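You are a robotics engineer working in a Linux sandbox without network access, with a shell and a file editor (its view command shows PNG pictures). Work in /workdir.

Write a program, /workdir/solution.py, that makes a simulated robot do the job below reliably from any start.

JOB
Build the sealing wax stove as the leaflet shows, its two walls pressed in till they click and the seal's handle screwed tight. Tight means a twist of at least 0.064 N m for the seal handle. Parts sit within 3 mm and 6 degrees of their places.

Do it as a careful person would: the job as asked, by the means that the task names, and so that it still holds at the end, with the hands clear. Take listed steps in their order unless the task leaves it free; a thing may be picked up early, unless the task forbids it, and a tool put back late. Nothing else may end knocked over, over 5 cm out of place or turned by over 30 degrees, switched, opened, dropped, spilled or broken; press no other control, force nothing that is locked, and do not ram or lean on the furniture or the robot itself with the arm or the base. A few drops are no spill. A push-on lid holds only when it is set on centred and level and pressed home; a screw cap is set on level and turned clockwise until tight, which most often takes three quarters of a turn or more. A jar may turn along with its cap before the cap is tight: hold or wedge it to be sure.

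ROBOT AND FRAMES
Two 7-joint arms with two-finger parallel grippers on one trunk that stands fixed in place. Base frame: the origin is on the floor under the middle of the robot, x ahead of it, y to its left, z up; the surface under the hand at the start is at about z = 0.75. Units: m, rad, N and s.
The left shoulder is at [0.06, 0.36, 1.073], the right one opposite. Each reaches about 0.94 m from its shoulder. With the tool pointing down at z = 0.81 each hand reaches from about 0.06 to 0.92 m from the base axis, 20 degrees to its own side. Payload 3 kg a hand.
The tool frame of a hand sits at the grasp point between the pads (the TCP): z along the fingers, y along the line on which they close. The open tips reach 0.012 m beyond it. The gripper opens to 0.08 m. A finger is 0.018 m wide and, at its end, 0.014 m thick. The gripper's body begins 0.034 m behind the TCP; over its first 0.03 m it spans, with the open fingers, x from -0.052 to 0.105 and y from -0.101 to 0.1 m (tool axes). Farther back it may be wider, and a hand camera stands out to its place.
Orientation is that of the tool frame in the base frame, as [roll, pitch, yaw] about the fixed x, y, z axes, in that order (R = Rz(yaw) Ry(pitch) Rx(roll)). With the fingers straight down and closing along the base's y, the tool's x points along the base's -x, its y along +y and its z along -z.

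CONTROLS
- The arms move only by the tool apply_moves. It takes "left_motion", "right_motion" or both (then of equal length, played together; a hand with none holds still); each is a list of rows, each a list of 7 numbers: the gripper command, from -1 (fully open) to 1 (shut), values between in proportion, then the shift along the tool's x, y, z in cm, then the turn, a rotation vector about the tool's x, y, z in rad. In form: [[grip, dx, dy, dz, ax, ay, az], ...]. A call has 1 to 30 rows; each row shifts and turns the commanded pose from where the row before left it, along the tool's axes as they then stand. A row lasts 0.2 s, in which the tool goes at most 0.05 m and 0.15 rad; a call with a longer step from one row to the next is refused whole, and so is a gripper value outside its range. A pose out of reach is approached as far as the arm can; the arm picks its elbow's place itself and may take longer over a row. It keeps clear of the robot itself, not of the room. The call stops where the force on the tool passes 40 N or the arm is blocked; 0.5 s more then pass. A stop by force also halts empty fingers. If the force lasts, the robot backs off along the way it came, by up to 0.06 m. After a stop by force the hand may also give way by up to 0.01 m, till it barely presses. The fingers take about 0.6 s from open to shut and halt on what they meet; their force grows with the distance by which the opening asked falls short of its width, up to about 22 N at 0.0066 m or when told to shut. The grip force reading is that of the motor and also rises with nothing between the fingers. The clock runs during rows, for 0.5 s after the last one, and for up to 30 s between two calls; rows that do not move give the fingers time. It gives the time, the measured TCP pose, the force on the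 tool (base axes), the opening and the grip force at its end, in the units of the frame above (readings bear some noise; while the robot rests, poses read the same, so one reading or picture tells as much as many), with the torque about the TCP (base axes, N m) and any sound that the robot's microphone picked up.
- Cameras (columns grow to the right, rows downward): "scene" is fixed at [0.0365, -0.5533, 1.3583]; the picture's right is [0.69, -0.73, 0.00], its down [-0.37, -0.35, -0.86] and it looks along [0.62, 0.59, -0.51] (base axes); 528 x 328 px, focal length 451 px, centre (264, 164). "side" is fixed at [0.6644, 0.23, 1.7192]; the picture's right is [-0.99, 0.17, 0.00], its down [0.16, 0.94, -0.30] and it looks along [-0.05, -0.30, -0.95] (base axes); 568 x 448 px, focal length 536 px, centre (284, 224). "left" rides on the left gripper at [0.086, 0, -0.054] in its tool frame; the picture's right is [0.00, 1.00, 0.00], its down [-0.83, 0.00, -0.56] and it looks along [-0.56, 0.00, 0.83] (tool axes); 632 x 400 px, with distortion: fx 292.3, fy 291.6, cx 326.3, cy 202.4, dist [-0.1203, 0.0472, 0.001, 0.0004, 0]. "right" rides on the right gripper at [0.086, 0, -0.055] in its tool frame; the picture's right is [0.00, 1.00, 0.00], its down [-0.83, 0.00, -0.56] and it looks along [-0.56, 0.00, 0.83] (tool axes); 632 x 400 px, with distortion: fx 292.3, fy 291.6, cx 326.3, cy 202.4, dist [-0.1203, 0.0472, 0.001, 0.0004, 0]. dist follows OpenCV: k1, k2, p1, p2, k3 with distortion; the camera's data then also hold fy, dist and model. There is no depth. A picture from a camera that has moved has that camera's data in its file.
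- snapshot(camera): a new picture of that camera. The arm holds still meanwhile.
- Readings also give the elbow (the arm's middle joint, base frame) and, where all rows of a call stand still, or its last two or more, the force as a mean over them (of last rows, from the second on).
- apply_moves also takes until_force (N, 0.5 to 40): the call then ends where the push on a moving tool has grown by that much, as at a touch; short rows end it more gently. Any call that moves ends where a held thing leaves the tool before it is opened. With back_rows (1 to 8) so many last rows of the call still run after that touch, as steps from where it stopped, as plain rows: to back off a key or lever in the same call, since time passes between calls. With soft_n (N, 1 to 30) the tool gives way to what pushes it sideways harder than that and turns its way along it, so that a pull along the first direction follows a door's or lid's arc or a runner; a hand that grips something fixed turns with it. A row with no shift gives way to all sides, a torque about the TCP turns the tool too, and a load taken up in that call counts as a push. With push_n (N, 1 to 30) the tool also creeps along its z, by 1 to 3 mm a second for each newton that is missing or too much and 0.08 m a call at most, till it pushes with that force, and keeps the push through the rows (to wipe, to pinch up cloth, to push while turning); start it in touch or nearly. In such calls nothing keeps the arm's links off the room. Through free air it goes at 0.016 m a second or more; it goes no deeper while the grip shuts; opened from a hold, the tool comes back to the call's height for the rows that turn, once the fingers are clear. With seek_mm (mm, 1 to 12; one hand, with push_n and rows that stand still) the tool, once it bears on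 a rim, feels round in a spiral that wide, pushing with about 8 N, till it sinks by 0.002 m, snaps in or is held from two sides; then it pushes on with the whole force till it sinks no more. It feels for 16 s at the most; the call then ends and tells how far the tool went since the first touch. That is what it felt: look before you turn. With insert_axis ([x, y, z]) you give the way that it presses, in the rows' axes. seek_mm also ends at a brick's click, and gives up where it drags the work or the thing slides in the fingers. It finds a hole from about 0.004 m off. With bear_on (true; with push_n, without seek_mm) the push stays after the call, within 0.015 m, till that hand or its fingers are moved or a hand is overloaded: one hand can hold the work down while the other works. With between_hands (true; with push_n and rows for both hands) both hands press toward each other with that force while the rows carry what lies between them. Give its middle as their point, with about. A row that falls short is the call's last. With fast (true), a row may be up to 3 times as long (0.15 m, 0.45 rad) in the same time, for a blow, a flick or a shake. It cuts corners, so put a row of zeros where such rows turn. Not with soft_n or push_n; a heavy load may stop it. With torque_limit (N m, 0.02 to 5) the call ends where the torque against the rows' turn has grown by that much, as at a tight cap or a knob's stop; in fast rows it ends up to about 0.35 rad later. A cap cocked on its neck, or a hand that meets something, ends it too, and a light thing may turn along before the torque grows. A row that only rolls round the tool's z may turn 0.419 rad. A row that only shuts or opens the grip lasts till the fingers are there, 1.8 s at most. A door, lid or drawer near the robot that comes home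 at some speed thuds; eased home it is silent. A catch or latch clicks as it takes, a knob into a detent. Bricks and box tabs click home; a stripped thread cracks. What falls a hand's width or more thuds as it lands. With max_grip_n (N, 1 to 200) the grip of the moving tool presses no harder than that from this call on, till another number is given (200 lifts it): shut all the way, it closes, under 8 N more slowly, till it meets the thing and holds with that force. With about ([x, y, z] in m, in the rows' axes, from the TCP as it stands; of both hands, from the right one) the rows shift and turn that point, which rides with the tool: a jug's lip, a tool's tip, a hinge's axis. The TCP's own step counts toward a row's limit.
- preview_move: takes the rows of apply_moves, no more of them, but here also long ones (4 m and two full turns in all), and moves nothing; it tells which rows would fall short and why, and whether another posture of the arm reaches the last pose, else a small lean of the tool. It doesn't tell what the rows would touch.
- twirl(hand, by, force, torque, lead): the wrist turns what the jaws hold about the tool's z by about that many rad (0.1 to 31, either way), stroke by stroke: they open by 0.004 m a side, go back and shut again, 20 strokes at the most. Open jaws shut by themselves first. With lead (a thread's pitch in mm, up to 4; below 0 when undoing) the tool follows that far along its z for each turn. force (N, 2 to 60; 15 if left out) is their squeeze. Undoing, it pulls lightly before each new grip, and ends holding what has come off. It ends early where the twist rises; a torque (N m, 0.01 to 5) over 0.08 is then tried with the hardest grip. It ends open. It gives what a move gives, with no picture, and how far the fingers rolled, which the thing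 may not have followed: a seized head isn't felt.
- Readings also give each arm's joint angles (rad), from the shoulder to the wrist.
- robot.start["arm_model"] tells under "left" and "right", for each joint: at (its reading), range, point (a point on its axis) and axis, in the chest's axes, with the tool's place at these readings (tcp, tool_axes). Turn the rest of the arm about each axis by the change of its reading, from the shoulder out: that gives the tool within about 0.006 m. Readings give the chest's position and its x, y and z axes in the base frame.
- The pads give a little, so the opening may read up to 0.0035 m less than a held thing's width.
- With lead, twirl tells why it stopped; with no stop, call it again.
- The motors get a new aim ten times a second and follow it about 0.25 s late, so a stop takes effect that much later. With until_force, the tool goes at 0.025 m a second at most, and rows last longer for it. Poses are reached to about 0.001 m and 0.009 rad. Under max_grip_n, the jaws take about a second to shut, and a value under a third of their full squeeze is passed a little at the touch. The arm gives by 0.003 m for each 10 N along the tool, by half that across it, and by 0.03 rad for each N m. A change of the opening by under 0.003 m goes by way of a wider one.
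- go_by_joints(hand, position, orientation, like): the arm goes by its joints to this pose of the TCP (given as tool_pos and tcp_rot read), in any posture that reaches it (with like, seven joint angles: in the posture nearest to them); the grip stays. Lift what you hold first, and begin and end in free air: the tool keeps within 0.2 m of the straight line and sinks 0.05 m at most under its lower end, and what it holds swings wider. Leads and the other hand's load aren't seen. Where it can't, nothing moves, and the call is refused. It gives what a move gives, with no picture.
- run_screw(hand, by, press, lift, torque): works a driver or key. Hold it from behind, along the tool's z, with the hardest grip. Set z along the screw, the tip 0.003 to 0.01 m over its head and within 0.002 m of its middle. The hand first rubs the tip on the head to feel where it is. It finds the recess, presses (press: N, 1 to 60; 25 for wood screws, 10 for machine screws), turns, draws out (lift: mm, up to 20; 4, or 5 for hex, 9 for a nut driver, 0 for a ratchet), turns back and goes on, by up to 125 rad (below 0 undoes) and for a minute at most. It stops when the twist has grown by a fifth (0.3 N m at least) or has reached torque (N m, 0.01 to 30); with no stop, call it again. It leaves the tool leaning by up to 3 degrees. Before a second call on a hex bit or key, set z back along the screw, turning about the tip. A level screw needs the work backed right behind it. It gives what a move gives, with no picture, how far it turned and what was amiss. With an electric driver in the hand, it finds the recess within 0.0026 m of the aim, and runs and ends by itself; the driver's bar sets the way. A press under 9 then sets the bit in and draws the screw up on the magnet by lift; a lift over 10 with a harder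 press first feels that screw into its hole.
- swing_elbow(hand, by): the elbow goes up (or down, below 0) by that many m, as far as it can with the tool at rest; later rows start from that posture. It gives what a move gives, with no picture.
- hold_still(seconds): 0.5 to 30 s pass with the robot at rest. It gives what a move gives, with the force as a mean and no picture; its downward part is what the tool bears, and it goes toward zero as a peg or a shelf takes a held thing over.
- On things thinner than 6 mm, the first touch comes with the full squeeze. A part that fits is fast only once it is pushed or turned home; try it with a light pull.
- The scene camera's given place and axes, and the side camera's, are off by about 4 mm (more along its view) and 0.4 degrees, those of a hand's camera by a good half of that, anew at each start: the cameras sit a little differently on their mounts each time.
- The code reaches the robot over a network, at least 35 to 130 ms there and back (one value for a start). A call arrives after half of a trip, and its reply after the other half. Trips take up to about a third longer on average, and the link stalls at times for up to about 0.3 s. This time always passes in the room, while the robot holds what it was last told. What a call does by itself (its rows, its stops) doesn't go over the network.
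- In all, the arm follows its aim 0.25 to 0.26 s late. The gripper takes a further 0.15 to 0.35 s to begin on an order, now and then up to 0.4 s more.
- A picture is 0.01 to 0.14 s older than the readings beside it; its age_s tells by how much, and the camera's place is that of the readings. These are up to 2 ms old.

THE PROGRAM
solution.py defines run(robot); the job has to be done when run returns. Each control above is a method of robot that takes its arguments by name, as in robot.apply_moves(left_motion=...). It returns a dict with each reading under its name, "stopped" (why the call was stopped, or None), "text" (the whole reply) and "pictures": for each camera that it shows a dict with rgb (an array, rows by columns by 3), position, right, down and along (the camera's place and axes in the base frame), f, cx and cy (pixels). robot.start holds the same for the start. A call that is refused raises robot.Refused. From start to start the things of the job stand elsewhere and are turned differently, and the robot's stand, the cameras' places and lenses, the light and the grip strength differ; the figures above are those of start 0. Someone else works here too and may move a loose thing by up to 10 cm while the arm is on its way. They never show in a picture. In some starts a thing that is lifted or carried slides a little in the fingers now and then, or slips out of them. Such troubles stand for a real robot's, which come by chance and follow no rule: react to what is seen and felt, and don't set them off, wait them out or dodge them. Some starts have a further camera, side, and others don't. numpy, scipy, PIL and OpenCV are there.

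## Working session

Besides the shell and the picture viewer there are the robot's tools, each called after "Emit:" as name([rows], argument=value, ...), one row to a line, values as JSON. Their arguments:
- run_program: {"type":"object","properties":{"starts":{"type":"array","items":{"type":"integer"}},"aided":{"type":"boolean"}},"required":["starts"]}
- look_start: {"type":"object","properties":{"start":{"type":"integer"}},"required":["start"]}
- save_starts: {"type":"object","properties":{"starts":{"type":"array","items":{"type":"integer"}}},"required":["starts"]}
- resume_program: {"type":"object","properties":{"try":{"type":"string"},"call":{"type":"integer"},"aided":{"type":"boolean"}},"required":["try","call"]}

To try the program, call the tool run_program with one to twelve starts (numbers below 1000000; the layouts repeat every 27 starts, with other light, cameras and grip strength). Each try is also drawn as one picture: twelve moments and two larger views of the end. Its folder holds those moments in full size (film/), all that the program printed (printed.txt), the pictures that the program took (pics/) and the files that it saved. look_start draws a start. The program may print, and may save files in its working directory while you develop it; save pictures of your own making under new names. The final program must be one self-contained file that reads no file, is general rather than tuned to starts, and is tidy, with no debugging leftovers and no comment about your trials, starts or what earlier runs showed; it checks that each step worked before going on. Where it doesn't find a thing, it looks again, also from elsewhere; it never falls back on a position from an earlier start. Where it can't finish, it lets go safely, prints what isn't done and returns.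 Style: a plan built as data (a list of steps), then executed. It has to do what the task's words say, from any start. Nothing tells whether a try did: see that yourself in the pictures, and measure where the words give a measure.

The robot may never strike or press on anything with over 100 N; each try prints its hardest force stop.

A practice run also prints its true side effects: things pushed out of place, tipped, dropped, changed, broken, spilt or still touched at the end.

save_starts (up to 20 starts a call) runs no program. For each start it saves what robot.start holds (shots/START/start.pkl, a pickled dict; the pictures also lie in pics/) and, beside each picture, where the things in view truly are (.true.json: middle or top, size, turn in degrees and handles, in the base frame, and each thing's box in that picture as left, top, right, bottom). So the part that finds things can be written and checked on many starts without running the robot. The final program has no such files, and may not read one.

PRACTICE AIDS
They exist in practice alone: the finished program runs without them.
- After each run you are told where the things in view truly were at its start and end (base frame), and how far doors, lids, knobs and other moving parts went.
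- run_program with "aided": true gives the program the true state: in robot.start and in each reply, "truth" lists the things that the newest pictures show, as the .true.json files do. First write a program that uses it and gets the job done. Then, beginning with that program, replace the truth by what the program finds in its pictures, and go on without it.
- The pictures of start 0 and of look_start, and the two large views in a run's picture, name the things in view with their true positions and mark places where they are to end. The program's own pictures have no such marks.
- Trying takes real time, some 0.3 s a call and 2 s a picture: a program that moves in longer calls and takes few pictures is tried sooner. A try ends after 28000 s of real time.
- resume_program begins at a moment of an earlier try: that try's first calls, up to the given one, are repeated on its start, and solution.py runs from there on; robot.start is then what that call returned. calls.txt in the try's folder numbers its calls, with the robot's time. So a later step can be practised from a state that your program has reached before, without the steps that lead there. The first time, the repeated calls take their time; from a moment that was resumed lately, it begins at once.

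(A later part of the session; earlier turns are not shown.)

View /tmp/a.png

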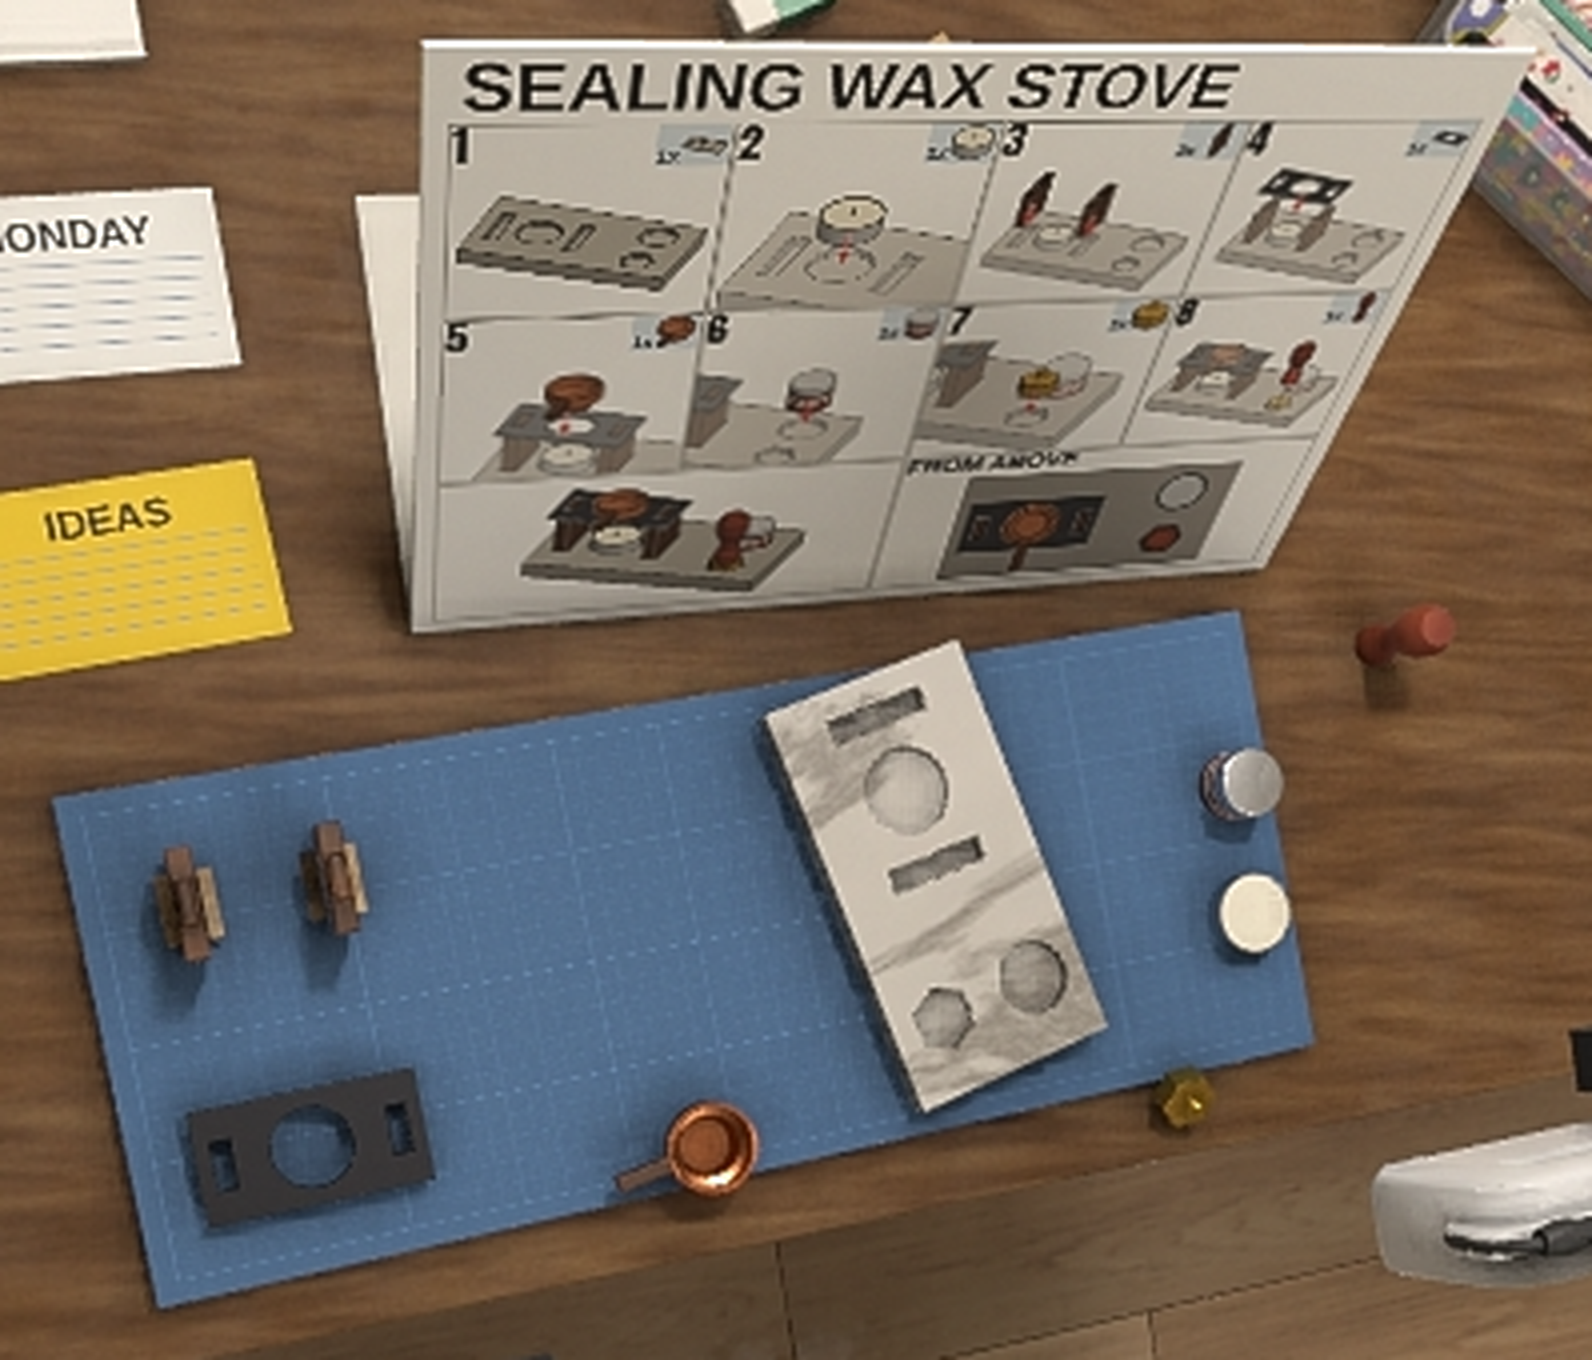

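```bash
cd /workdir; cat > truth.py <<'E'
import json,glob
def things(s):
    th={}
    for f in sorted(glob.glob(f'shots/{s}/pics/*true.json')):
        for t in json.load(open(f))['things']:
            th[(t['name'],tuple(t.get('centre',t.get('top',[0]))))]=t
    return [th[k] for k in sorted(th)]
E
python3 -c "
from truth import *
import pickle
names=set()
for s in range(27):
    st=pickle.load(open(f'shots/{s}/start.pkl','rb'))
    print(s,list(st['pictures']),st['left_tool_pos'],st['right_tool_pos'])
    o=''
    for t in things(s):
        names.add(t['name'])
        if t['name'] in ('blue project board','hob plate','melting pan','seal handle','six-sided seal head','stone slab','tea light','wax bead pot','wax stove leaflet'):
            c=t.get('centre')
            o+=' %s %s y%s t%s|'%(t['name'].split()[-1],' '.join('%.3f'%v for v in c) if c else t,t.get('yaw'),t.get('tilt'))
    print(o)
print(names)
"
```

```text
0 ['scene', 'right', 'left', 'side'] [0.484, 0.1709, 1.0309] [0.5186, -0.2273, 1.0326]
 board 0.645 -0.001 0.759 y-88.0 t0| plate 0.584 0.203 0.769 y-88.0 t0| pan 0.550 0.045 0.769 y-169.0 t0| handle 0.737 -0.354 0.781 y-7.0 t0| head 0.529 -0.207 0.766 y-144.0 t29| slab 0.657 -0.094 0.769 y-167.0 t0| light 0.614 -0.253 0.767 y112.0 t0| pot 0.677 -0.256 0.773 y-41.0 t0| leaflet 0.887 -0.090 0.883 y-92.0 t0|
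1 ['scene', 'right', 'left', 'side'] [0.4941, 0.2916, 1.1103] [0.4805, -0.0684, 1.047]
 board 0.496 0.091 0.759 y-88.0 t0| plate 0.434 0.294 0.769 y-88.0 t0| pan 0.579 0.059 0.769 y-120.0 t0| handle 0.525 -0.117 0.790 y93.0 t0| head 0.447 -0.228 0.761 y139.0 t0| slab 0.457 0.128 0.769 y94.0 t0| light 0.377 -0.051 0.763 y-170.0 t17| pot 0.498 -0.167 0.773 y170.0 t0| leaflet 0.735 0.060 0.883 y-90.0 t0|
2 ['scene', 'right', 'left', 'side'] [0.6593, 0.1856, 1.0679] [0.5219, -0.3563, 1.0308]
 board 0.510 -0.114 0.759 y-91.0 t0| plate 0.456 0.091 0.769 y-91.0 t0| pan 0.463 -0.369 0.769 y13.0 t0| handle 0.530 -0.324 0.790 y-161.0 t0| head 0.374 -0.004 0.761 y-128.0 t0| slab 0.556 -0.071 0.769 y-98.0 t0| light 0.394 -0.085 0.765 y-28.0 t26| pot 0.443 -0.180 0.773 y-34.0 t0| leaflet 0.735 -0.140 0.883 y-90.0 t0|
3 ['scene', 'right', 'left', 'side'] [0.6044, 0.306, 1.0671] [0.4949, -0.1602, 1.0558]
 board 0.647 0.053 0.759 y-45.0 t0| plate 0.463 0.159 0.769 y-45.0 t0| pan 0.745 -0.220 0.764 y37.0 t24| handle 0.825 -0.262 0.781 y176.0 t0| head 0.847 -0.062 0.770 y94.0 t0| slab 0.670 0.107 0.769 y-41.0 t0| light 0.525 0.081 0.767 y-121.0 t0| pot 0.605 -0.080 0.769 y114.0 t22| leaflet 0.862 0.159 0.883 y-45.0 t0|
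4 ['scene', 'right', 'left', 'side'] [0.5142, 0.2032, 1.0438] [0.6345, -0.2832, 1.0855]
 board 0.545 -0.070 0.759 y-90.0 t0| plate 0.490 0.135 0.769 y-90.0 t0| pan 0.615 -0.333 0.769 y-153.0 t0| handle 0.416 -0.270 0.781 y-88.0 t0| head 0.518 -0.366 0.761 y156.0 t0| slab 0.575 -0.070 0.769 y-90.0 t0| light 0.441 -0.035 0.767 y-45.0 t0| pot 0.507 -0.257 0.773 y-173.0 t0| leaflet 0.783 -0.131 0.883 y-93.0 t0|
5 ['scene', 'right', 'left', 'side'] [0.4785, 0.0814, 1.0038] [0.5168, -0.3659, 1.0992]
 board 0.560 -0.112 0.759 y-91.0 t0| plate 0.508 0.094 0.769 y-91.0 t0| pan 0.578 -0.285 0.769 y-77.0 t0| handle 0.505 -0.185 0.790 y-178.0 t0| head 0.618 -0.475 0.761 y-14.0 t0| slab 0.590 -0.112 0.769 y-91.0 t0| light 0.455 -0.068 0.767 y-164.0 t0| pot 0.564 -0.374 0.773 y43.0 t0| leaflet 0.785 -0.140 0.883 y-90.0 t0|
6 ['scene', 'right', 'left', 'side'] [0.475, 0.2197, 1.0049] [0.5874, -0.2886, 1.0443]
 board 0.595 -0.051 0.759 y-88.0 t0| plate 0.534 0.152 0.769 y-88.0 t0| pan 0.505 -0.101 0.769 y-92.0 t0| handle 0.528 -0.030 0.790 y168.0 t0| head 0.544 -0.268 0.770 y-77.0 t0| slab 0.625 -0.050 0.769 y-88.0 t0| light 0.595 -0.296 0.767 y102.0 t0| pot 0.481 -0.328 0.769 y-126.0 t25| leaflet 0.835 -0.090 0.883 y-90.0 t0|
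7 ['scene', 'right', 'left', 'side'] [0.5448, 0.281, 1.0458] [0.5614, -0.2543, 1.04]
 board 0.605 -0.009 0.759 y-90.0 t0| plate 0.551 0.196 0.769 y-90.0 t0| pan 0.575 -0.225 0.769 y-89.0 t0| handle 0.519 -0.039 0.790 y18.0 t0| head 0.471 -0.264 0.761 y-103.0 t0| slab 0.635 -0.009 0.769 y-90.0 t0| light 0.486 0.056 0.764 y-52.0 t21| pot 0.679 -0.158 0.773 y-116.0 t0| leaflet 0.835 -0.040 0.883 y-90.0 t0|
8 ['scene', 'right', 'left', 'side'] [0.5757, 0.1636, 1.0597] [0.5601, -0.3445, 1.0581]
 board 0.551 -0.057 0.759 y-89.0 t0| plate 0.494 0.147 0.769 y-89.0 t0| pan 0.525 -0.250 0.769 y-10.0 t0| handle 0.543 -0.315 0.790 y-89.0 t0| head 0.410 -0.219 0.760 y150.0 t135| slab 0.534 -0.104 0.769 y9.0 t0| light 0.643 -0.201 0.767 y171.0 t0| pot 0.409 -0.271 0.766 y93.0 t91| leaflet 0.785 -0.090 0.883 y-90.0 t0|
9 ['scene', 'right', 'left', 'side'] [0.4788, 0.0781, 1.0625] [0.4369, -0.3919, 1.0855]
 board 0.545 -0.120 0.759 y-90.0 t0| plate 0.490 0.085 0.769 y-90.0 t0| pan 0.586 -0.489 0.760 y-55.0 t0| handle 0.560 -0.338 0.790 y87.0 t0| head 0.440 -0.356 0.770 y-45.0 t0| slab 0.613 -0.139 0.769 y-95.0 t0| light 0.445 -0.109 0.767 y137.0 t0| pot 0.615 -0.418 0.768 y155.0 t18| leaflet 0.785 -0.140 0.883 y-90.0 t0|
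10 ['scene', 'right', 'left', 'side'] [0.5476, 0.1199, 1.0287] [0.5307, -0.3079, 1.0849]
 board 0.551 -0.109 0.759 y-89.0 t0| plate 0.491 0.095 0.769 y-89.0 t0| pan 0.511 -0.262 0.769 y109.0 t0| handle 0.596 -0.333 0.790 y132.0 t0| head 0.613 0.026 0.770 y169.0 t0| slab 0.504 -0.097 0.769 y-95.0 t0| light 0.433 -0.287 0.764 y20.0 t19| pot 0.516 -0.419 0.766 y-4.0 t90| leaflet 0.794 -0.148 0.883 y-90.0 t0|
11 ['scene', 'right', 'left', 'side'] [0.6195, 0.324, 1.0711] [0.6134, -0.1851, 1.0864]
 board 0.650 0.046 0.759 y-91.0 t0| plate 0.597 0.251 0.769 y-91.0 t0| pan 0.607 -0.184 0.769 y-117.0 t0| handle 0.725 -0.189 0.790 y130.0 t0| head 0.523 -0.180 0.765 y-39.0 t26| slab 0.701 0.096 0.769 y90.0 t0| light 0.547 -0.100 0.767 y-141.0 t0| pot 0.747 -0.249 0.769 y180.0 t21| leaflet 0.878 -0.013 0.883 y-91.0 t0|
12 ['scene', 'right', 'left', 'side'] [0.6022, 0.3372, 1.0349] [0.6083, -0.1745, 1.1044]
 board 0.595 0.080 0.759 y-90.0 t0| plate 0.540 0.285 0.769 y-90.0 t0| pan 0.570 -0.307 0.760 y-20.0 t0| handle 0.598 -0.177 0.790 y-85.0 t0| head 0.543 -0.215 0.761 y-158.0 t0| slab 0.580 -0.044 0.769 y8.0 t0| light 0.545 0.061 0.767 y1.0 t0| pot 0.466 -0.187 0.764 y6.0 t0| leaflet 0.831 0.054 0.883 y-92.0 t0|
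13 ['scene', 'right', 'left', 'side'] [0.5933, 0.115, 1.0337] [0.6246, -0.2826, 1.0494]
 board 0.545 -0.020 0.759 y-90.0 t0| plate 0.490 0.185 0.769 y-90.0 t0| pan 0.465 -0.210 0.769 y-80.0 t0| handle 0.446 -0.350 0.781 y-128.0 t0| head 0.422 -0.269 0.761 y154.0 t0| slab 0.575 -0.020 0.769 y-90.0 t0| light 0.450 -0.002 0.767 y-148.0 t0| pot 0.529 -0.365 0.764 y15.0 t0| leaflet 0.783 -0.047 0.883 y-91.0 t0|
14 ['scene', 'right', 'left', 'side'] [0.5335, 0.369, 1.0397] [0.6047, -0.1452, 1.0078]
 board 0.646 0.100 0.759 y-88.0 t0| plate 0.583 0.303 0.769 y-88.0 t0| pan 0.532 -0.062 0.765 y-2.0 t28| handle 0.660 -0.163 0.790 y106.0 t0| head 0.573 0.222 0.770 y43.0 t0| slab 0.676 0.102 0.769 y-88.0 t0| light 0.625 -0.082 0.767 y-126.0 t0| pot 0.750 -0.032 0.773 y120.0 t0| leaflet 0.885 0.060 0.883 y-90.0 t0|
15 ['scene', 'right', 'left', 'side'] [0.5134, 0.1805, 1.0271] [0.579, -0.3007, 1.0563]
 board 0.551 0.002 0.759 y-90.0 t0| plate 0.497 0.207 0.769 y-90.0 t0| pan 0.501 -0.366 0.760 y-27.0 t0| handle 0.425 -0.250 0.781 y-56.0 t0| head 0.560 0.137 0.770 y173.0 t0| slab 0.581 0.001 0.769 y-90.0 t0| light 0.483 0.003 0.767 y142.0 t0| pot 0.429 -0.129 0.769 y-166.0 t25| leaflet 0.793 -0.151 0.883 y-91.0 t0|
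16 ['scene', 'right', 'left', 'side'] [0.5365, 0.1679, 1.0717] [0.4563, -0.3677, 1.0837]
 board 0.647 -0.109 0.759 y-89.0 t0| plate 0.591 0.095 0.769 y-89.0 t0| pan 0.732 -0.278 0.769 y90.0 t0| handle 0.725 -0.416 0.781 y-76.0 t0| head 0.516 -0.104 0.761 y88.0 t0| slab 0.677 -0.109 0.769 y-89.0 t0| light 0.524 -0.221 0.763 y-178.0 t17| pot 0.525 -0.356 0.769 y25.0 t21|
17 ['scene', 'right', 'left', 'side'] [0.5094, 0.2622, 1.0728] [0.6145, -0.2959, 1.0159]
 board 0.604 0.005 0.759 y-88.0 t0| plate 0.543 0.208 0.769 y-88.0 t0| pan 0.531 -0.039 0.769 y-119.0 t0| handle 0.594 -0.175 0.790 y87.0 t0| head 0.512 -0.304 0.761 y-41.0 t0| slab 0.634 0.006 0.769 y-88.0 t0| light 0.530 0.072 0.767 y92.0 t0| pot 0.661 -0.372 0.764 y7.0 t0| leaflet 0.835 -0.040 0.883 y-90.0 t0|
18 ['scene', 'right', 'left', 'side'] [0.5969, 0.2631, 1.0694] [0.4821, -0.2012, 1.0944]
 board 0.688 -0.060 0.759 y-89.0 t0| plate 0.631 0.144 0.769 y-89.0 t0| pan 0.579 -0.105 0.773 y69.0 t36| handle 0.661 -0.189 0.790 y-84.0 t0| head 0.732 -0.436 0.761 y63.0 t0| slab 0.718 -0.060 0.769 y-89.0 t0| light 0.604 -0.022 0.767 y-140.0 t0| pot 0.731 -0.369 0.766 y0.0 t90|
19 ['scene', 'right', 'left', 'side'] [0.5366, 0.3495, 1.0977] [0.6362, -0.2038, 1.0735]
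 board 0.655 0.092 0.759 y-90.0 t0| plate 0.600 0.297 0.769 y-90.0 t0| pan 0.702 -0.228 0.760 y-63.0 t0| handle 0.563 -0.174 0.790 y77.0 t0| head 0.731 -0.074 0.770 y144.0 t0| slab 0.685 0.092 0.769 y-90.0 t0| light 0.536 0.206 0.764 y-140.0 t21| pot 0.592 -0.259 0.764 y122.0 t0| leaflet 0.882 0.052 0.883 y-89.0 t0|
20 ['scene', 'right', 'left', 'side'] [0.6496, 0.2409, 1.0013] [0.5433, -0.3575, 1.0217]
 board 0.652 -0.074 0.759 y-91.0 t0| plate 0.602 0.133 0.769 y-91.0 t0| pan 0.539 -0.215 0.771 y78.0 t29| handle 0.748 -0.295 0.790 y-142.0 t0| head 0.626 -0.222 0.770 y-36.0 t0| slab 0.682 -0.074 0.769 y-91.0 t0| light 0.533 -0.100 0.764 y-42.0 t23| pot 0.507 -0.348 0.764 y109.0 t0| leaflet 0.893 -0.094 0.883 y-89.0 t0|
21 ['scene', 'right', 'left', 'side'] [0.5076, 0.3133, 1.0988] [0.4052, -0.0646, 1.0747]
 board 0.495 0.080 0.759 y-90.0 t0| plate 0.440 0.285 0.769 y-90.0 t0| pan 0.567 -0.257 0.760 y17.0 t0| handle 0.463 -0.234 0.781 y-12.0 t0| head 0.520 -0.142 0.770 y-75.0 t0| slab 0.525 0.080 0.769 y-90.0 t0| light 0.482 -0.061 0.767 y85.0 t0| pot 0.373 0.019 0.769 y129.0 t25| leaflet 0.741 0.033 0.883 y-89.0 t0|
22 ['scene', 'right', 'left', 'side'] [0.5778, 0.3079, 1.0442] [0.6341, -0.2374, 1.082]
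 board 0.695 -0.020 0.759 y-90.0 t0| plate 0.640 0.185 0.769 y-90.0 t0| pan 0.731 -0.245 0.769 y-23.0 t0| handle 0.729 -0.173 0.790 y0.0 t0| head 0.799 -0.350 0.761 y138.0 t0| slab 0.755 -0.018 0.769 y-78.0 t0| light 0.572 -0.107 0.763 y-41.0 t18| pot 0.600 -0.043 0.773 y-11.0 t0| leaflet 0.935 -0.040 0.883 y-90.0 t0|
23 ['scene', 'right', 'left', 'side'] [0.6039, 0.2968, 1.0259] [0.6276, -0.1499, 1.0543]
 board 0.645 0.080 0.759 y-91.0 t0| plate 0.595 0.286 0.769 y-91.0 t0| pan 0.624 -0.224 0.760 y-15.0 t23| handle 0.681 -0.236 0.762 y8.0 t87| head 0.565 0.046 0.770 y-77.0 t0| slab 0.675 0.079 0.769 y-91.0 t0| light 0.625 -0.095 0.767 y-161.0 t0| pot 0.561 -0.054 0.773 y169.0 t0| leaflet 0.874 0.049 0.883 y-90.0 t0|
24 ['scene', 'right', 'left', 'side'] [0.591, 0.3264, 1.0554] [0.5861, -0.1746, 1.0423]
 board 0.706 0.037 0.759 y-90.0 t0| plate 0.651 0.242 0.769 y-90.0 t0| pan 0.710 -0.199 0.769 y9.0 t0| handle 0.571 -0.057 0.781 y-23.0 t0| head 0.767 -0.009 0.770 y-161.0 t0| slab 0.706 0.090 0.769 y0.0 t0| light 0.648 -0.046 0.767 y-60.0 t0| pot 0.799 -0.230 0.773 y56.0 t0| leaflet 0.935 0.010 0.883 y-90.0 t0|
25 ['scene', 'right', 'left', 'side'] [0.6497, 0.1334, 1.0737] [0.505, -0.219, 1.019]
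 board 0.554 -0.066 0.759 y-91.0 t0| plate 0.501 0.139 0.769 y-91.0 t0| pan 0.614 -0.421 0.760 y-127.0 t0| handle 0.427 -0.318 0.781 y-164.0 t0| head 0.481 0.038 0.770 y116.0 t0| slab 0.584 -0.066 0.769 y-91.0 t0| light 0.489 -0.125 0.767 y-175.0 t0| pot 0.556 -0.202 0.773 y62.0 t0| leaflet 0.785 -0.090 0.883 y-90.0 t0|
26 ['scene', 'right', 'left', 'side'] [0.5821, 0.1311, 1.0317] [0.4908, -0.3231, 1.0793]
 board 0.494 -0.049 0.759 y-93.0 t0| plate 0.449 0.158 0.769 y-93.0 t0| pan 0.569 -0.221 0.769 y179.0 t0| handle 0.438 -0.223 0.790 y89.0 t0| head 0.485 -0.371 0.761 y-52.0 t0| slab 0.524 -0.050 0.769 y-93.0 t0| light 0.525 0.083 0.767 y98.0 t0| pot 0.580 -0.375 0.764 y-162.0 t0| leaflet 0.735 -0.090 0.883 y-90.0 t0|
{'seal handle', 'tea light', 'melting pan', 'print key', 'printer power switch', 'side wall', 'tulip sticker pack', 'night sticker pack', 'rosebud sticker pack', 'stone slab', 'lilac sticker pack', 'index card', 'pond sticker pack', 'wax stove leaflet', 'blue project board', 'wax bead pot', 'checked sticker pack', 'six-sided seal head', 'hob plate'}
```

```bash
cd /workdir; python3 -c "
from PIL import Image, ImageDraw
for k in range(3):
    W=Image.new('RGB',(568*3,448*3))
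    for i in range(9):
        s=k*9+i
        im=Image.open(f'shots/{s}/pics/000_side.png').convert('RGB').resize((568,448))
        ImageDraw.Draw(im).text((5,5),str(s),fill=(255,0,0),font_size=30)
        W.paste(im,(568*(i%3),448*(i//3)))
    W.save(f'/tmp/m{k}.png')
"
```

```text
(no output)
```

View /tmp/m0.png

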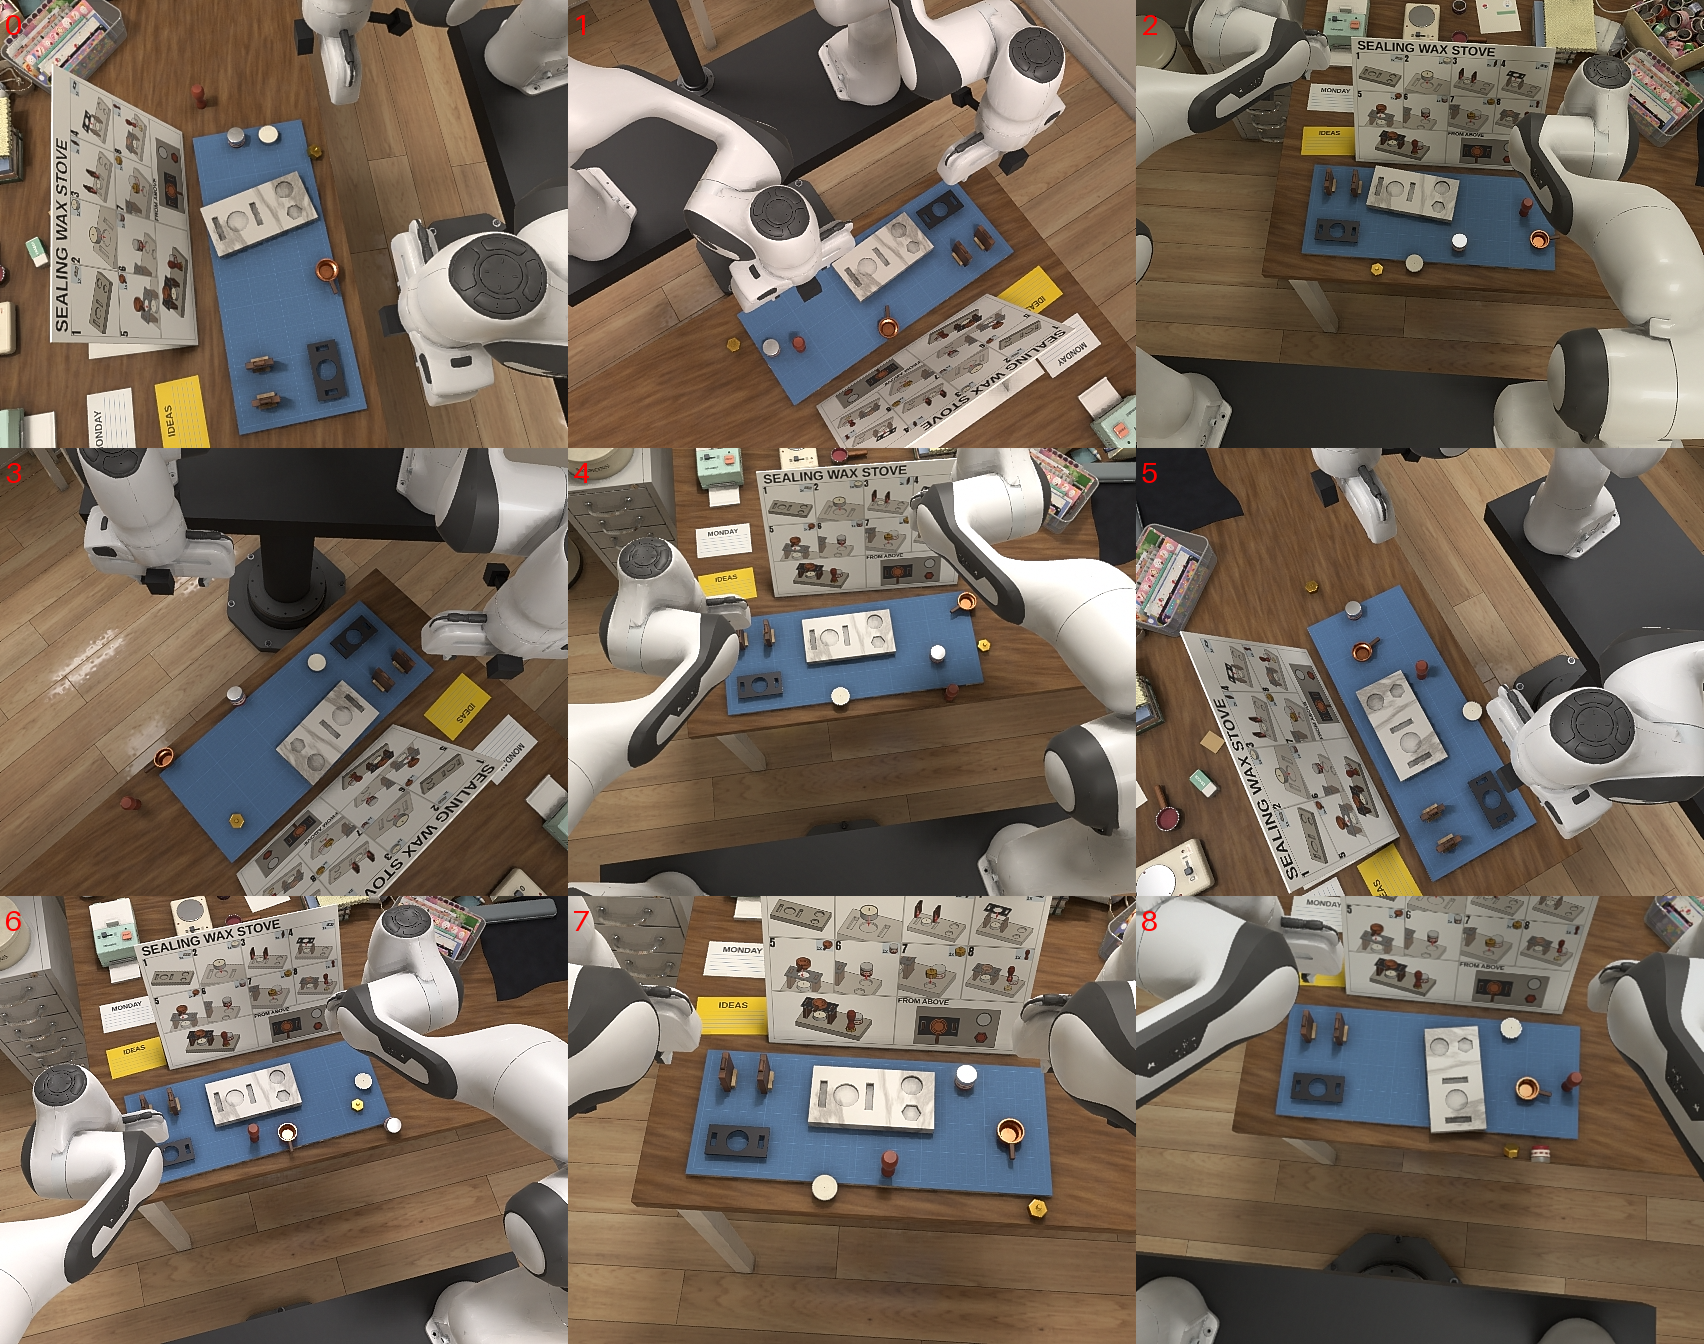

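View /tmp/m1.png

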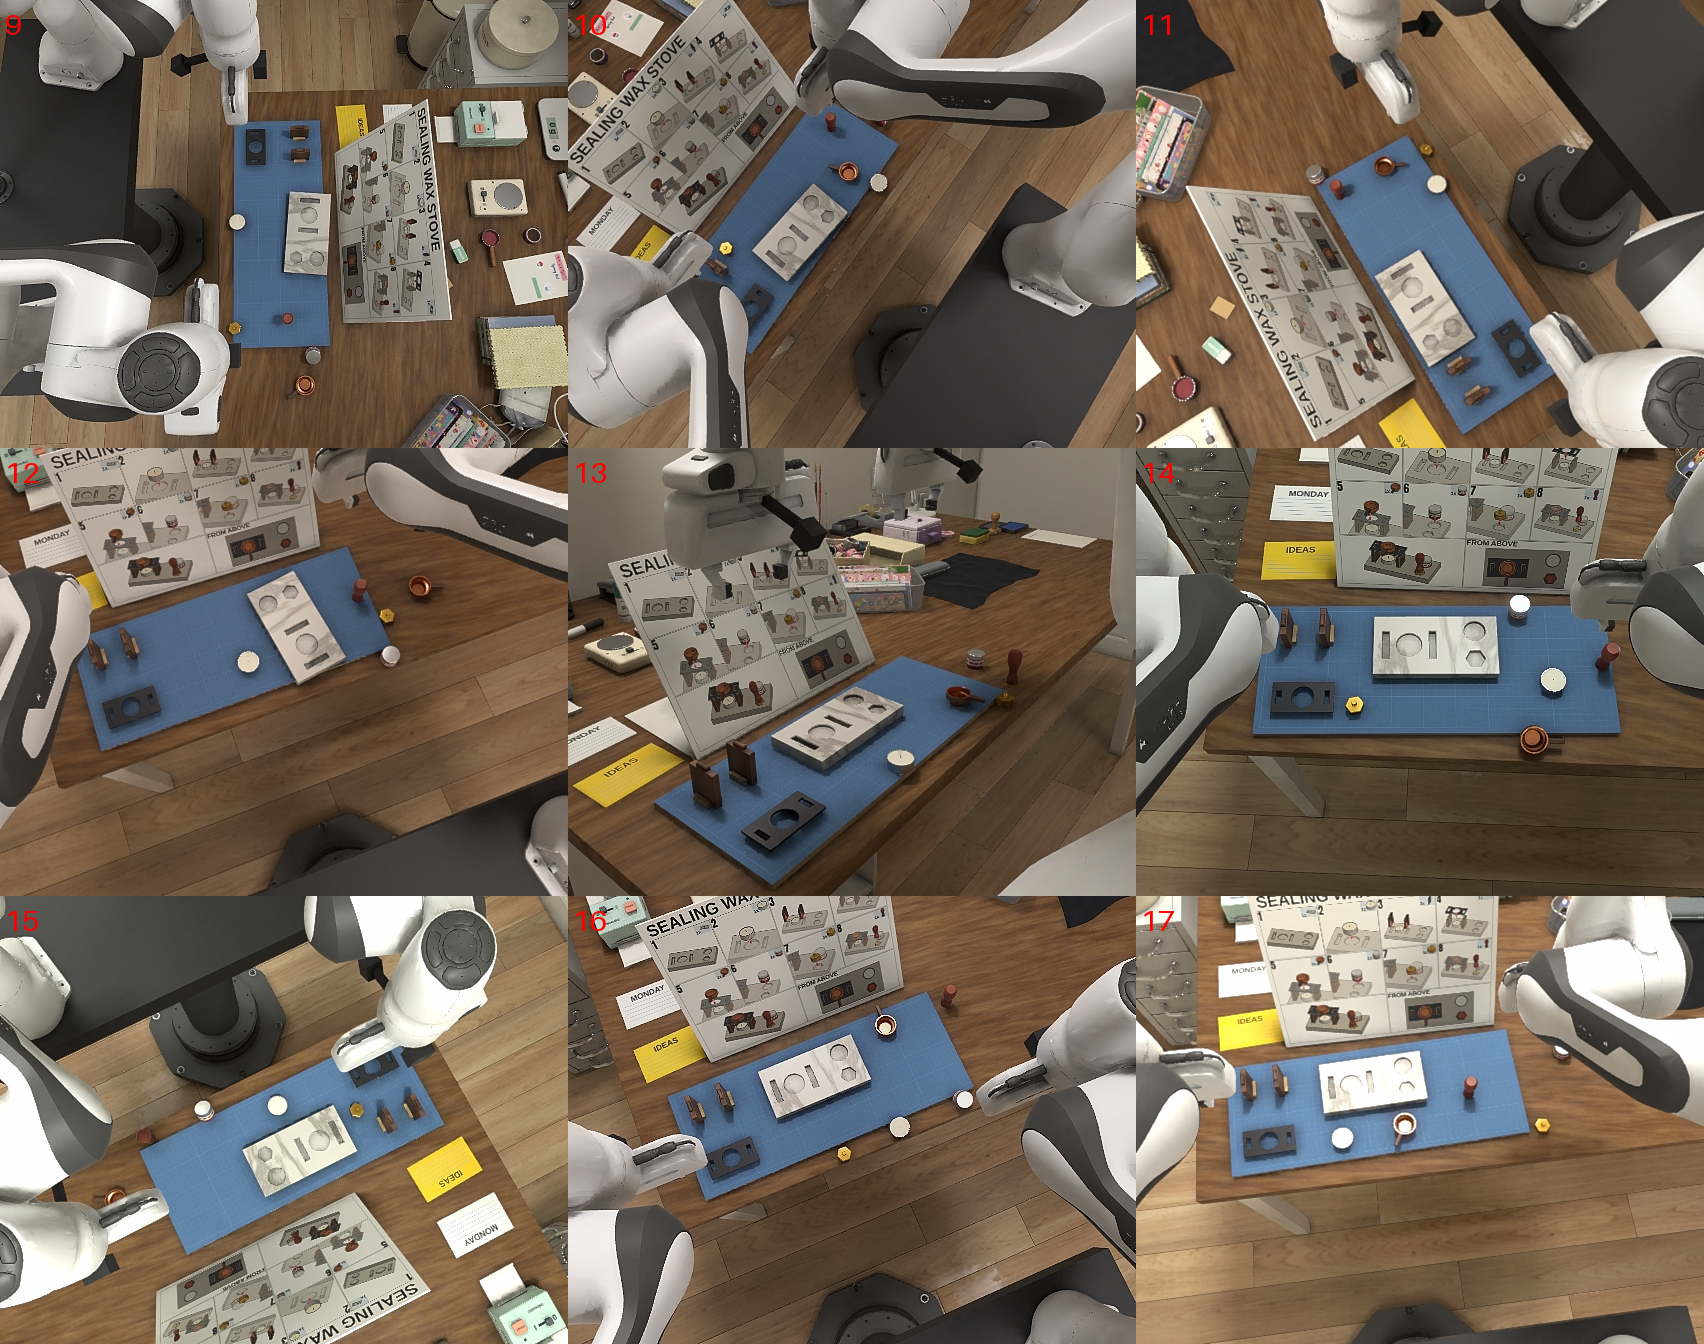

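View /tmp/m2.png

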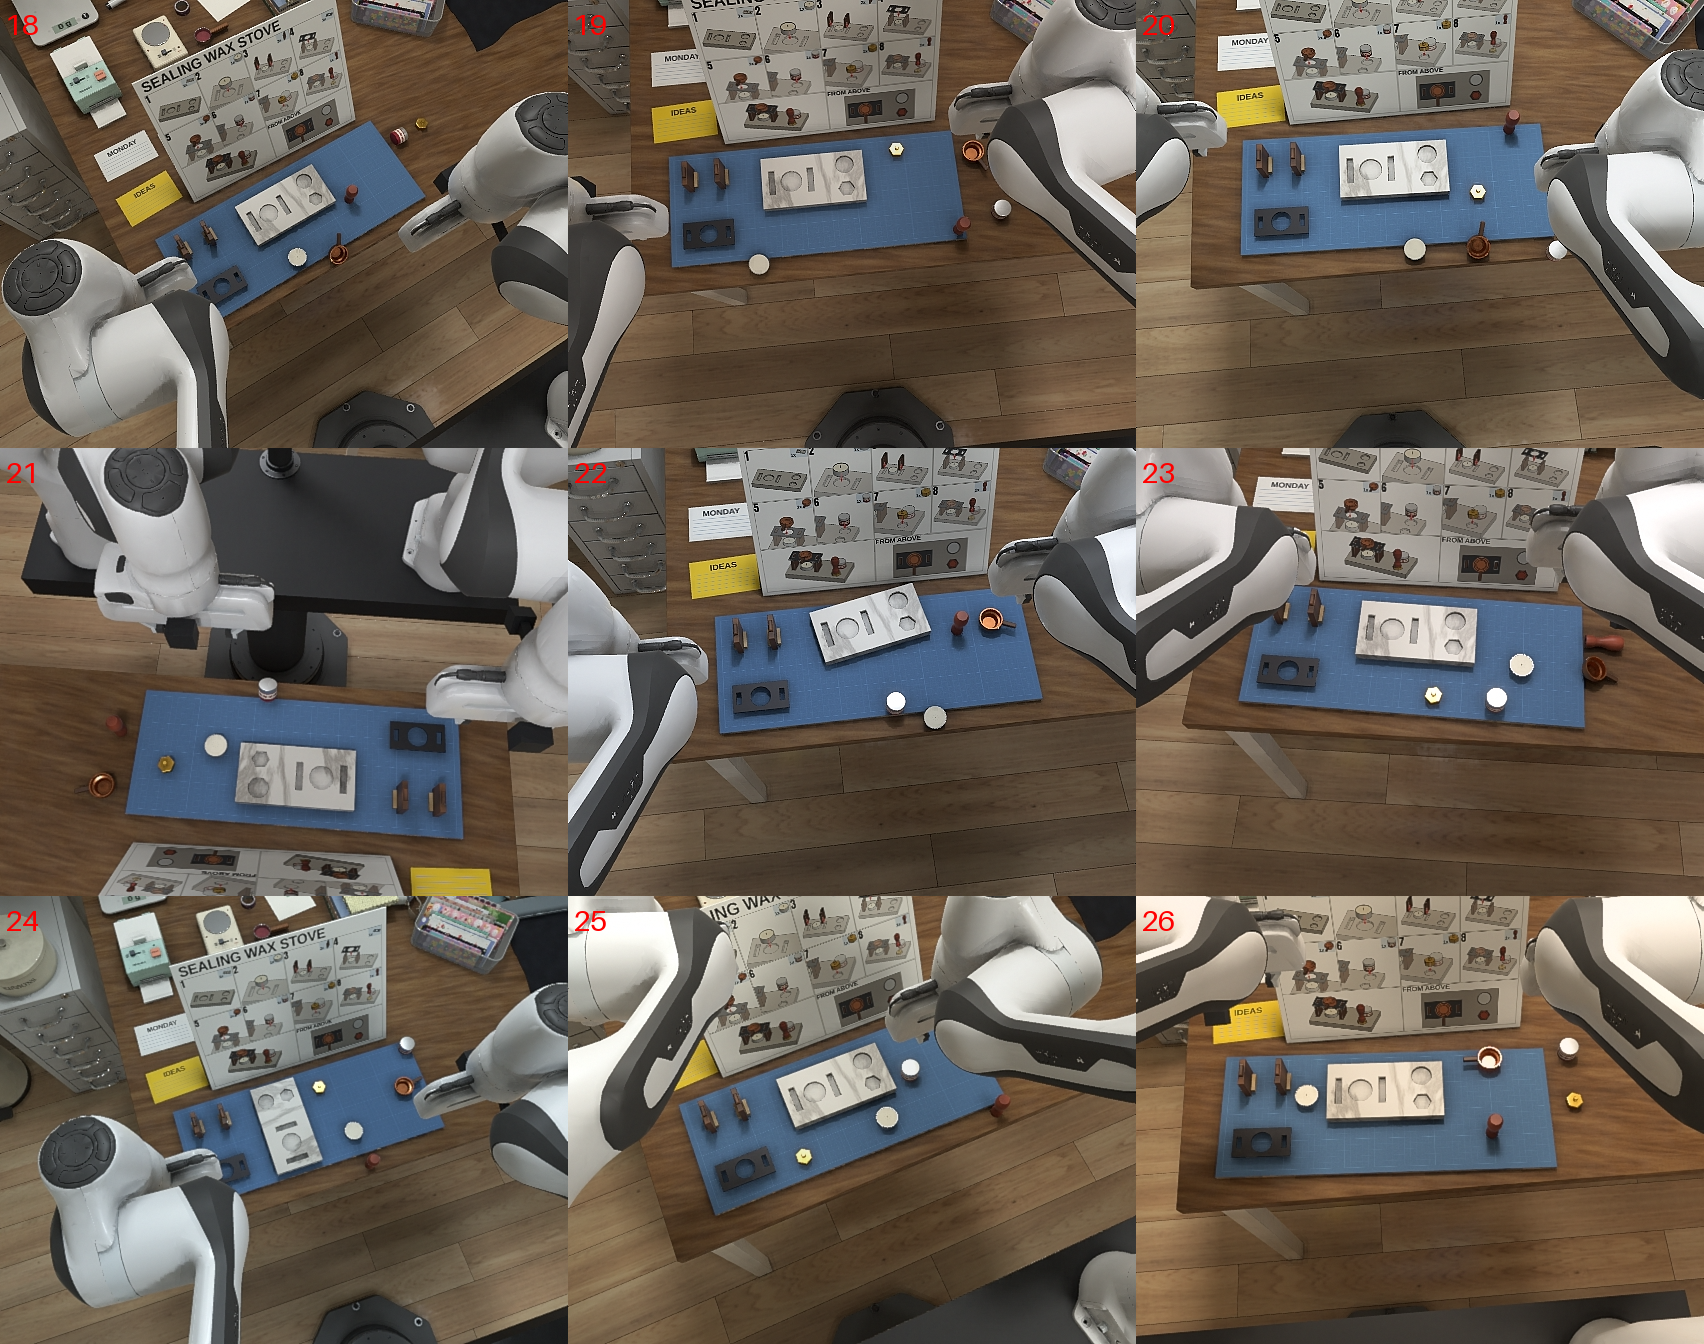

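```bash
cd /workdir; mkdir -p dev; cat > dev/base.py <<'E'
import math, time, pickle
import numpy as np
import cv2
from scipy.spatial.transform import Rotation as Rot

def rot(v): return Rot.from_rotvec(v).as_matrix()
def rv(R): return Rot.from_matrix(R).as_rotvec()
def Rz(a): return rot([0,0,a])
DOWN=np.diag([-1.,1,-1])
class H:
    def __init__(s,robot,name):
        s.robot=robot; s.name=name; s.g=-1; s.take(robot.start)
    def take(s,r):
        s.r=r; s.p=np.array(r[s.name+'_tool_pos']); s.R=Rot.from_euler('xyz',r[s.name+'_tcp_rot']).as_matrix(); return r
    def rows(s,p,R,step=0.04,turn=0.14):
        d=np.array(p)-s.p; w=rv(s.R.T@R)
        n=max(1,int(math.ceil(max(np.linalg.norm(d)/step,np.linalg.norm(w)/turn))))
        out=[]; Q=s.R
        for i in range(n):
            out.append([s.g,*(Q.T@d/n*100),*(w/n)]); Q=Q@rot(w/n)
        return [[float(v) for v in r] for r in out]
    def go(s,p,R=None,step=0.04,**kw):
        R=s.R if R is None else R
        rows=s.rows(p,R,step)
        while rows:
            r=s.take(s.robot.apply_moves(**{s.name+'_motion':rows[:30]},**kw)); rows=rows[30:]
            if r['stopped']: break
        print(s.name,'go',np.round(p,4),'->',s.p,'err',np.round((s.p-p)*1000,1),np.round(rv(s.R@R.T),4),r['stopped'],list(r['pictures']),r['clock'],r[s.name+'_joint angles'])
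        return r
    def grip(s,g,**kw):
        s.g=g
        return s.take(s.robot.apply_moves(**{s.name+'_motion':[[g,0,0,0,0,0,0]]},**kw))
    def snap(s,tag):
        r=s.take(s.robot.snapshot(camera=s.name))
        pickle.dump(r,open(tag+'.pkl','wb'))
        return r
CAM=np.array([0.086,0,-0.054]); AL=np.array([-0.56,0,0.83])
def view(target,dist,R,ray=AL):
    ray=np.array(ray)/np.linalg.norm(ray)
    return np.array(target)-R@(CAM+dist*ray)
E
cat dev/base.py > solution.py; cat >> solution.py <<'E'
def run(robot):
    import os
    print(os.getcwd(), os.listdir('.'), os.path.exists('/workdir/dev/base.py'), [a for a in dir(robot) if a[0]!='_'])
    print(robot.start.get('truth'))
    R=H(robot,'right'); L=H(robot,'left')
    r=L.go([0.45,0.42,1.05],DOWN)
    print(r['text']); print(r.keys())
    Q=rot([0,-0.55,0])@DOWN
    for i,(y,z) in enumerate([(-0.14,0.93),(0.06,0.93),(0.06,0.83),(-0.14,0.83)]):
        x=0.739+(z-0.75)*0.45
        R.go(view([x,y,z],0.19,Q,[-0.66,0,0.75]),Q)
        r=R.snap('leaf%d'%i)
    print(r['text'])
    R.go([0.56,-0.05,0.95],DOWN)
    for i,(t,d) in enumerate([((0.635,0.04,0.778),0.12),((0.635,-0.07,0.778),0.12),((0.635,-0.01,0.778),0.17)]):
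        R.go(view(t,d,DOWN,[-0.3,0,0.95]),DOWN); R.snap('slab%d'%i)
E
```

```text
(no output)
```

Emit:
run_program(starts=[7], aided=true)

```text
start 7: the program crashed; ended at 4 s after 3 calls; force stops 0; side effects: none; picture: runs/003_start7/film.png
truly, at the start (base frame, m): stone slab middle [0.635, -0.009, 0.769], turned -90.0 degrees; tea light middle [0.486, 0.056, 0.764], turned -52.0 degrees; hob plate middle [0.551, 0.196, 0.769], turned -90.0 degrees; melting pan middle [0.575, -0.225, 0.769], turned -89.0 degrees; wax bead pot middle [0.679, -0.158, 0.773], turned -116.0 degrees; six-sided seal head middle [0.471, -0.264, 0.761], turned -103.0 degrees; side wall middle [0.662, 0.225, 0.788], turned -90.0 degrees; side wall middle [0.661, 0.165, 0.788], turned -90.0 degrees; seal handle middle [0.519, -0.039, 0.79], turned 18.0 degrees; blue project board middle [0.605, -0.009, 0.759], turned -90.0 degrees; index card middle [0.79, 0.24, 0.751], turned -87.0 degrees; wax stove leaflet middle [0.835, -0.04, 0.883], turned -90.0 degrees
truly, at the end (base frame, m): stone slab middle [0.635, -0.009, 0.769], turned -90.0 degrees; tea light middle [0.486, 0.056, 0.764], turned -52.0 degrees; hob plate middle [0.551, 0.196, 0.769], turned -90.0 degrees; melting pan middle [0.575, -0.225, 0.769], turned -89.0 degrees; wax bead pot middle [0.679, -0.158, 0.773], turned -116.0 degrees; six-sided seal head middle [0.471, -0.264, 0.761], turned -103.0 degrees; side wall middle [0.662, 0.225, 0.788], turned -90.0 degrees; side wall middle [0.661, 0.165, 0.788], turned -90.0 degrees; seal handle middle [0.519, -0.039, 0.79], turned 18.0 degrees; wax stove leaflet middle [0.835, -0.04, 0.883], turned -90.0 degrees; blue project board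 middle [0.605, -0.009, 0.759], turned -90.0 degrees; cardboard offcut middle [0.98, -0.16, 0.752], turned -60.0 degrees; sealing wax cup middle [1.1, -0.084, 0.759], turned -90.0 degrees; pond sticker pack middle [0.911, -0.48, 0.769], turned -135.0 degrees; moon sticker pack middle [0.938, -0.473, 0.775], turned -135.0 degrees; night sticker pack middle [0.913, -0.485, 0.771], turned -135.0 degrees
': [0.75, 0.769]}, {'name': 'index card', 'centre': [0.79, 0.24, 0.751], 'size': [0.127, 0.076, 0.002], 'yaw': -87.0, 'tilt': 0, 'foot_top_z': [0.749, 0.753]}, {'name': 'wax stove leaflet', 'centre': [0.835, -0.04, 0.883], 'size': [0.42, 0.193, 0.265], 'yaw': -90.0, 'tilt': 0, 'foot_top_z': [0.75, 1.015]}]
left go [0.45 0.42 1.05] -> [0.4497 0.4172 1.0504] err [-0.3 -2.8  0.4] [-0.0016 -0.004  -0.0016] None [] 1.6 [-0.028, -0.452, -0.113, 2.587, -0.056, 1.004, -0.103]
clock: 1.6
left_tool_pos: [0.4497, 0.4172, 1.0504]
left_tcp_rot: [-3.14, 0.004, 3.14]
left_force: [0.0, 0.0, 0.7]
left_torque: [0.02, 0.01, 0.02]
left_gripper_width: 0.0802
left_gripper_force: 0.0
left_joint angles: [-0.028, -0.452, -0.113, 2.587, -0.056, 1.004, -0.103]
left_elbow: [-0.0037, 0.3694, 1.3902]
right_tool_pos: [0.5614, -0.2542, 1.04]
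right_tcp_rot: [3.142, 0.0, -3.141]
right_force: [0.5, -0.3, 0.0]
right_torque: [-0.01, 0.01, 0.0]
right_gripper_width: 0.0801
right_gripper_force: 0.1
right_joint angles: [0.119, -0.07, 0.089, 2.236, 0.007, 0.976, 0.202]
right_elbow: [0.1183, -0.3445, 1.3945]
left joints allow a turn about the tool's z of: [4.363, -3.142]
chest position: [0.0003, -0.0, 1.0728]
chest axes: [[1.0, 0.0, -0.0001], [0.0, 1.0, 0.0001], [0.0001, -0.0001, 1.0]]
dict_keys(['stopped', 'text', 'clock', 'left_tool_pos', 'left_tcp_rot', 'left_force', 'left_torque', 'left_gripper_width', 'left_gripper_force', 'left_joint angles', 'left_elbow', 'right_tool_pos', 'right_tcp_rot', 'right_force', 'right_torque', 'right_gripper_width', 'right_gripper_force', 'right_joint angles', 'right_elbow', "left joints allow a turn about the tool's z of", 'chest position', 'chest axes', 'truth', 'pictures'])
right go [ 0.74   -0.14    0.9849] -> [ 0.7372 -0.1396  0.9829] err [-2.8  0.4 -2. ] [-0.0014 -0.     -0.0004] None [] 3.6 [0.318, 0.414, -0.016, 1.915, -0.497, 0.323, 0.74]
Traceback (most recent call last):
  File "solution.py", line 52, in run
    r=R.snap('leaf%d'%i)
  File "solution.py", line 34, in snap
    r=s.take(s.robot.snapshot(camera=s.name))
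  File "solution.py", line 14, in take
    s.r=r; s.p=np.array(r[s.name+'_tool_pos']); s.R=Rot.from_euler('xyz',r[s.name+'_tcp_rot']).as_matrix(); return r
                        ~^^^^^^^^^^^^^^^^^^^^
KeyError: 'right_tool_pos'
```

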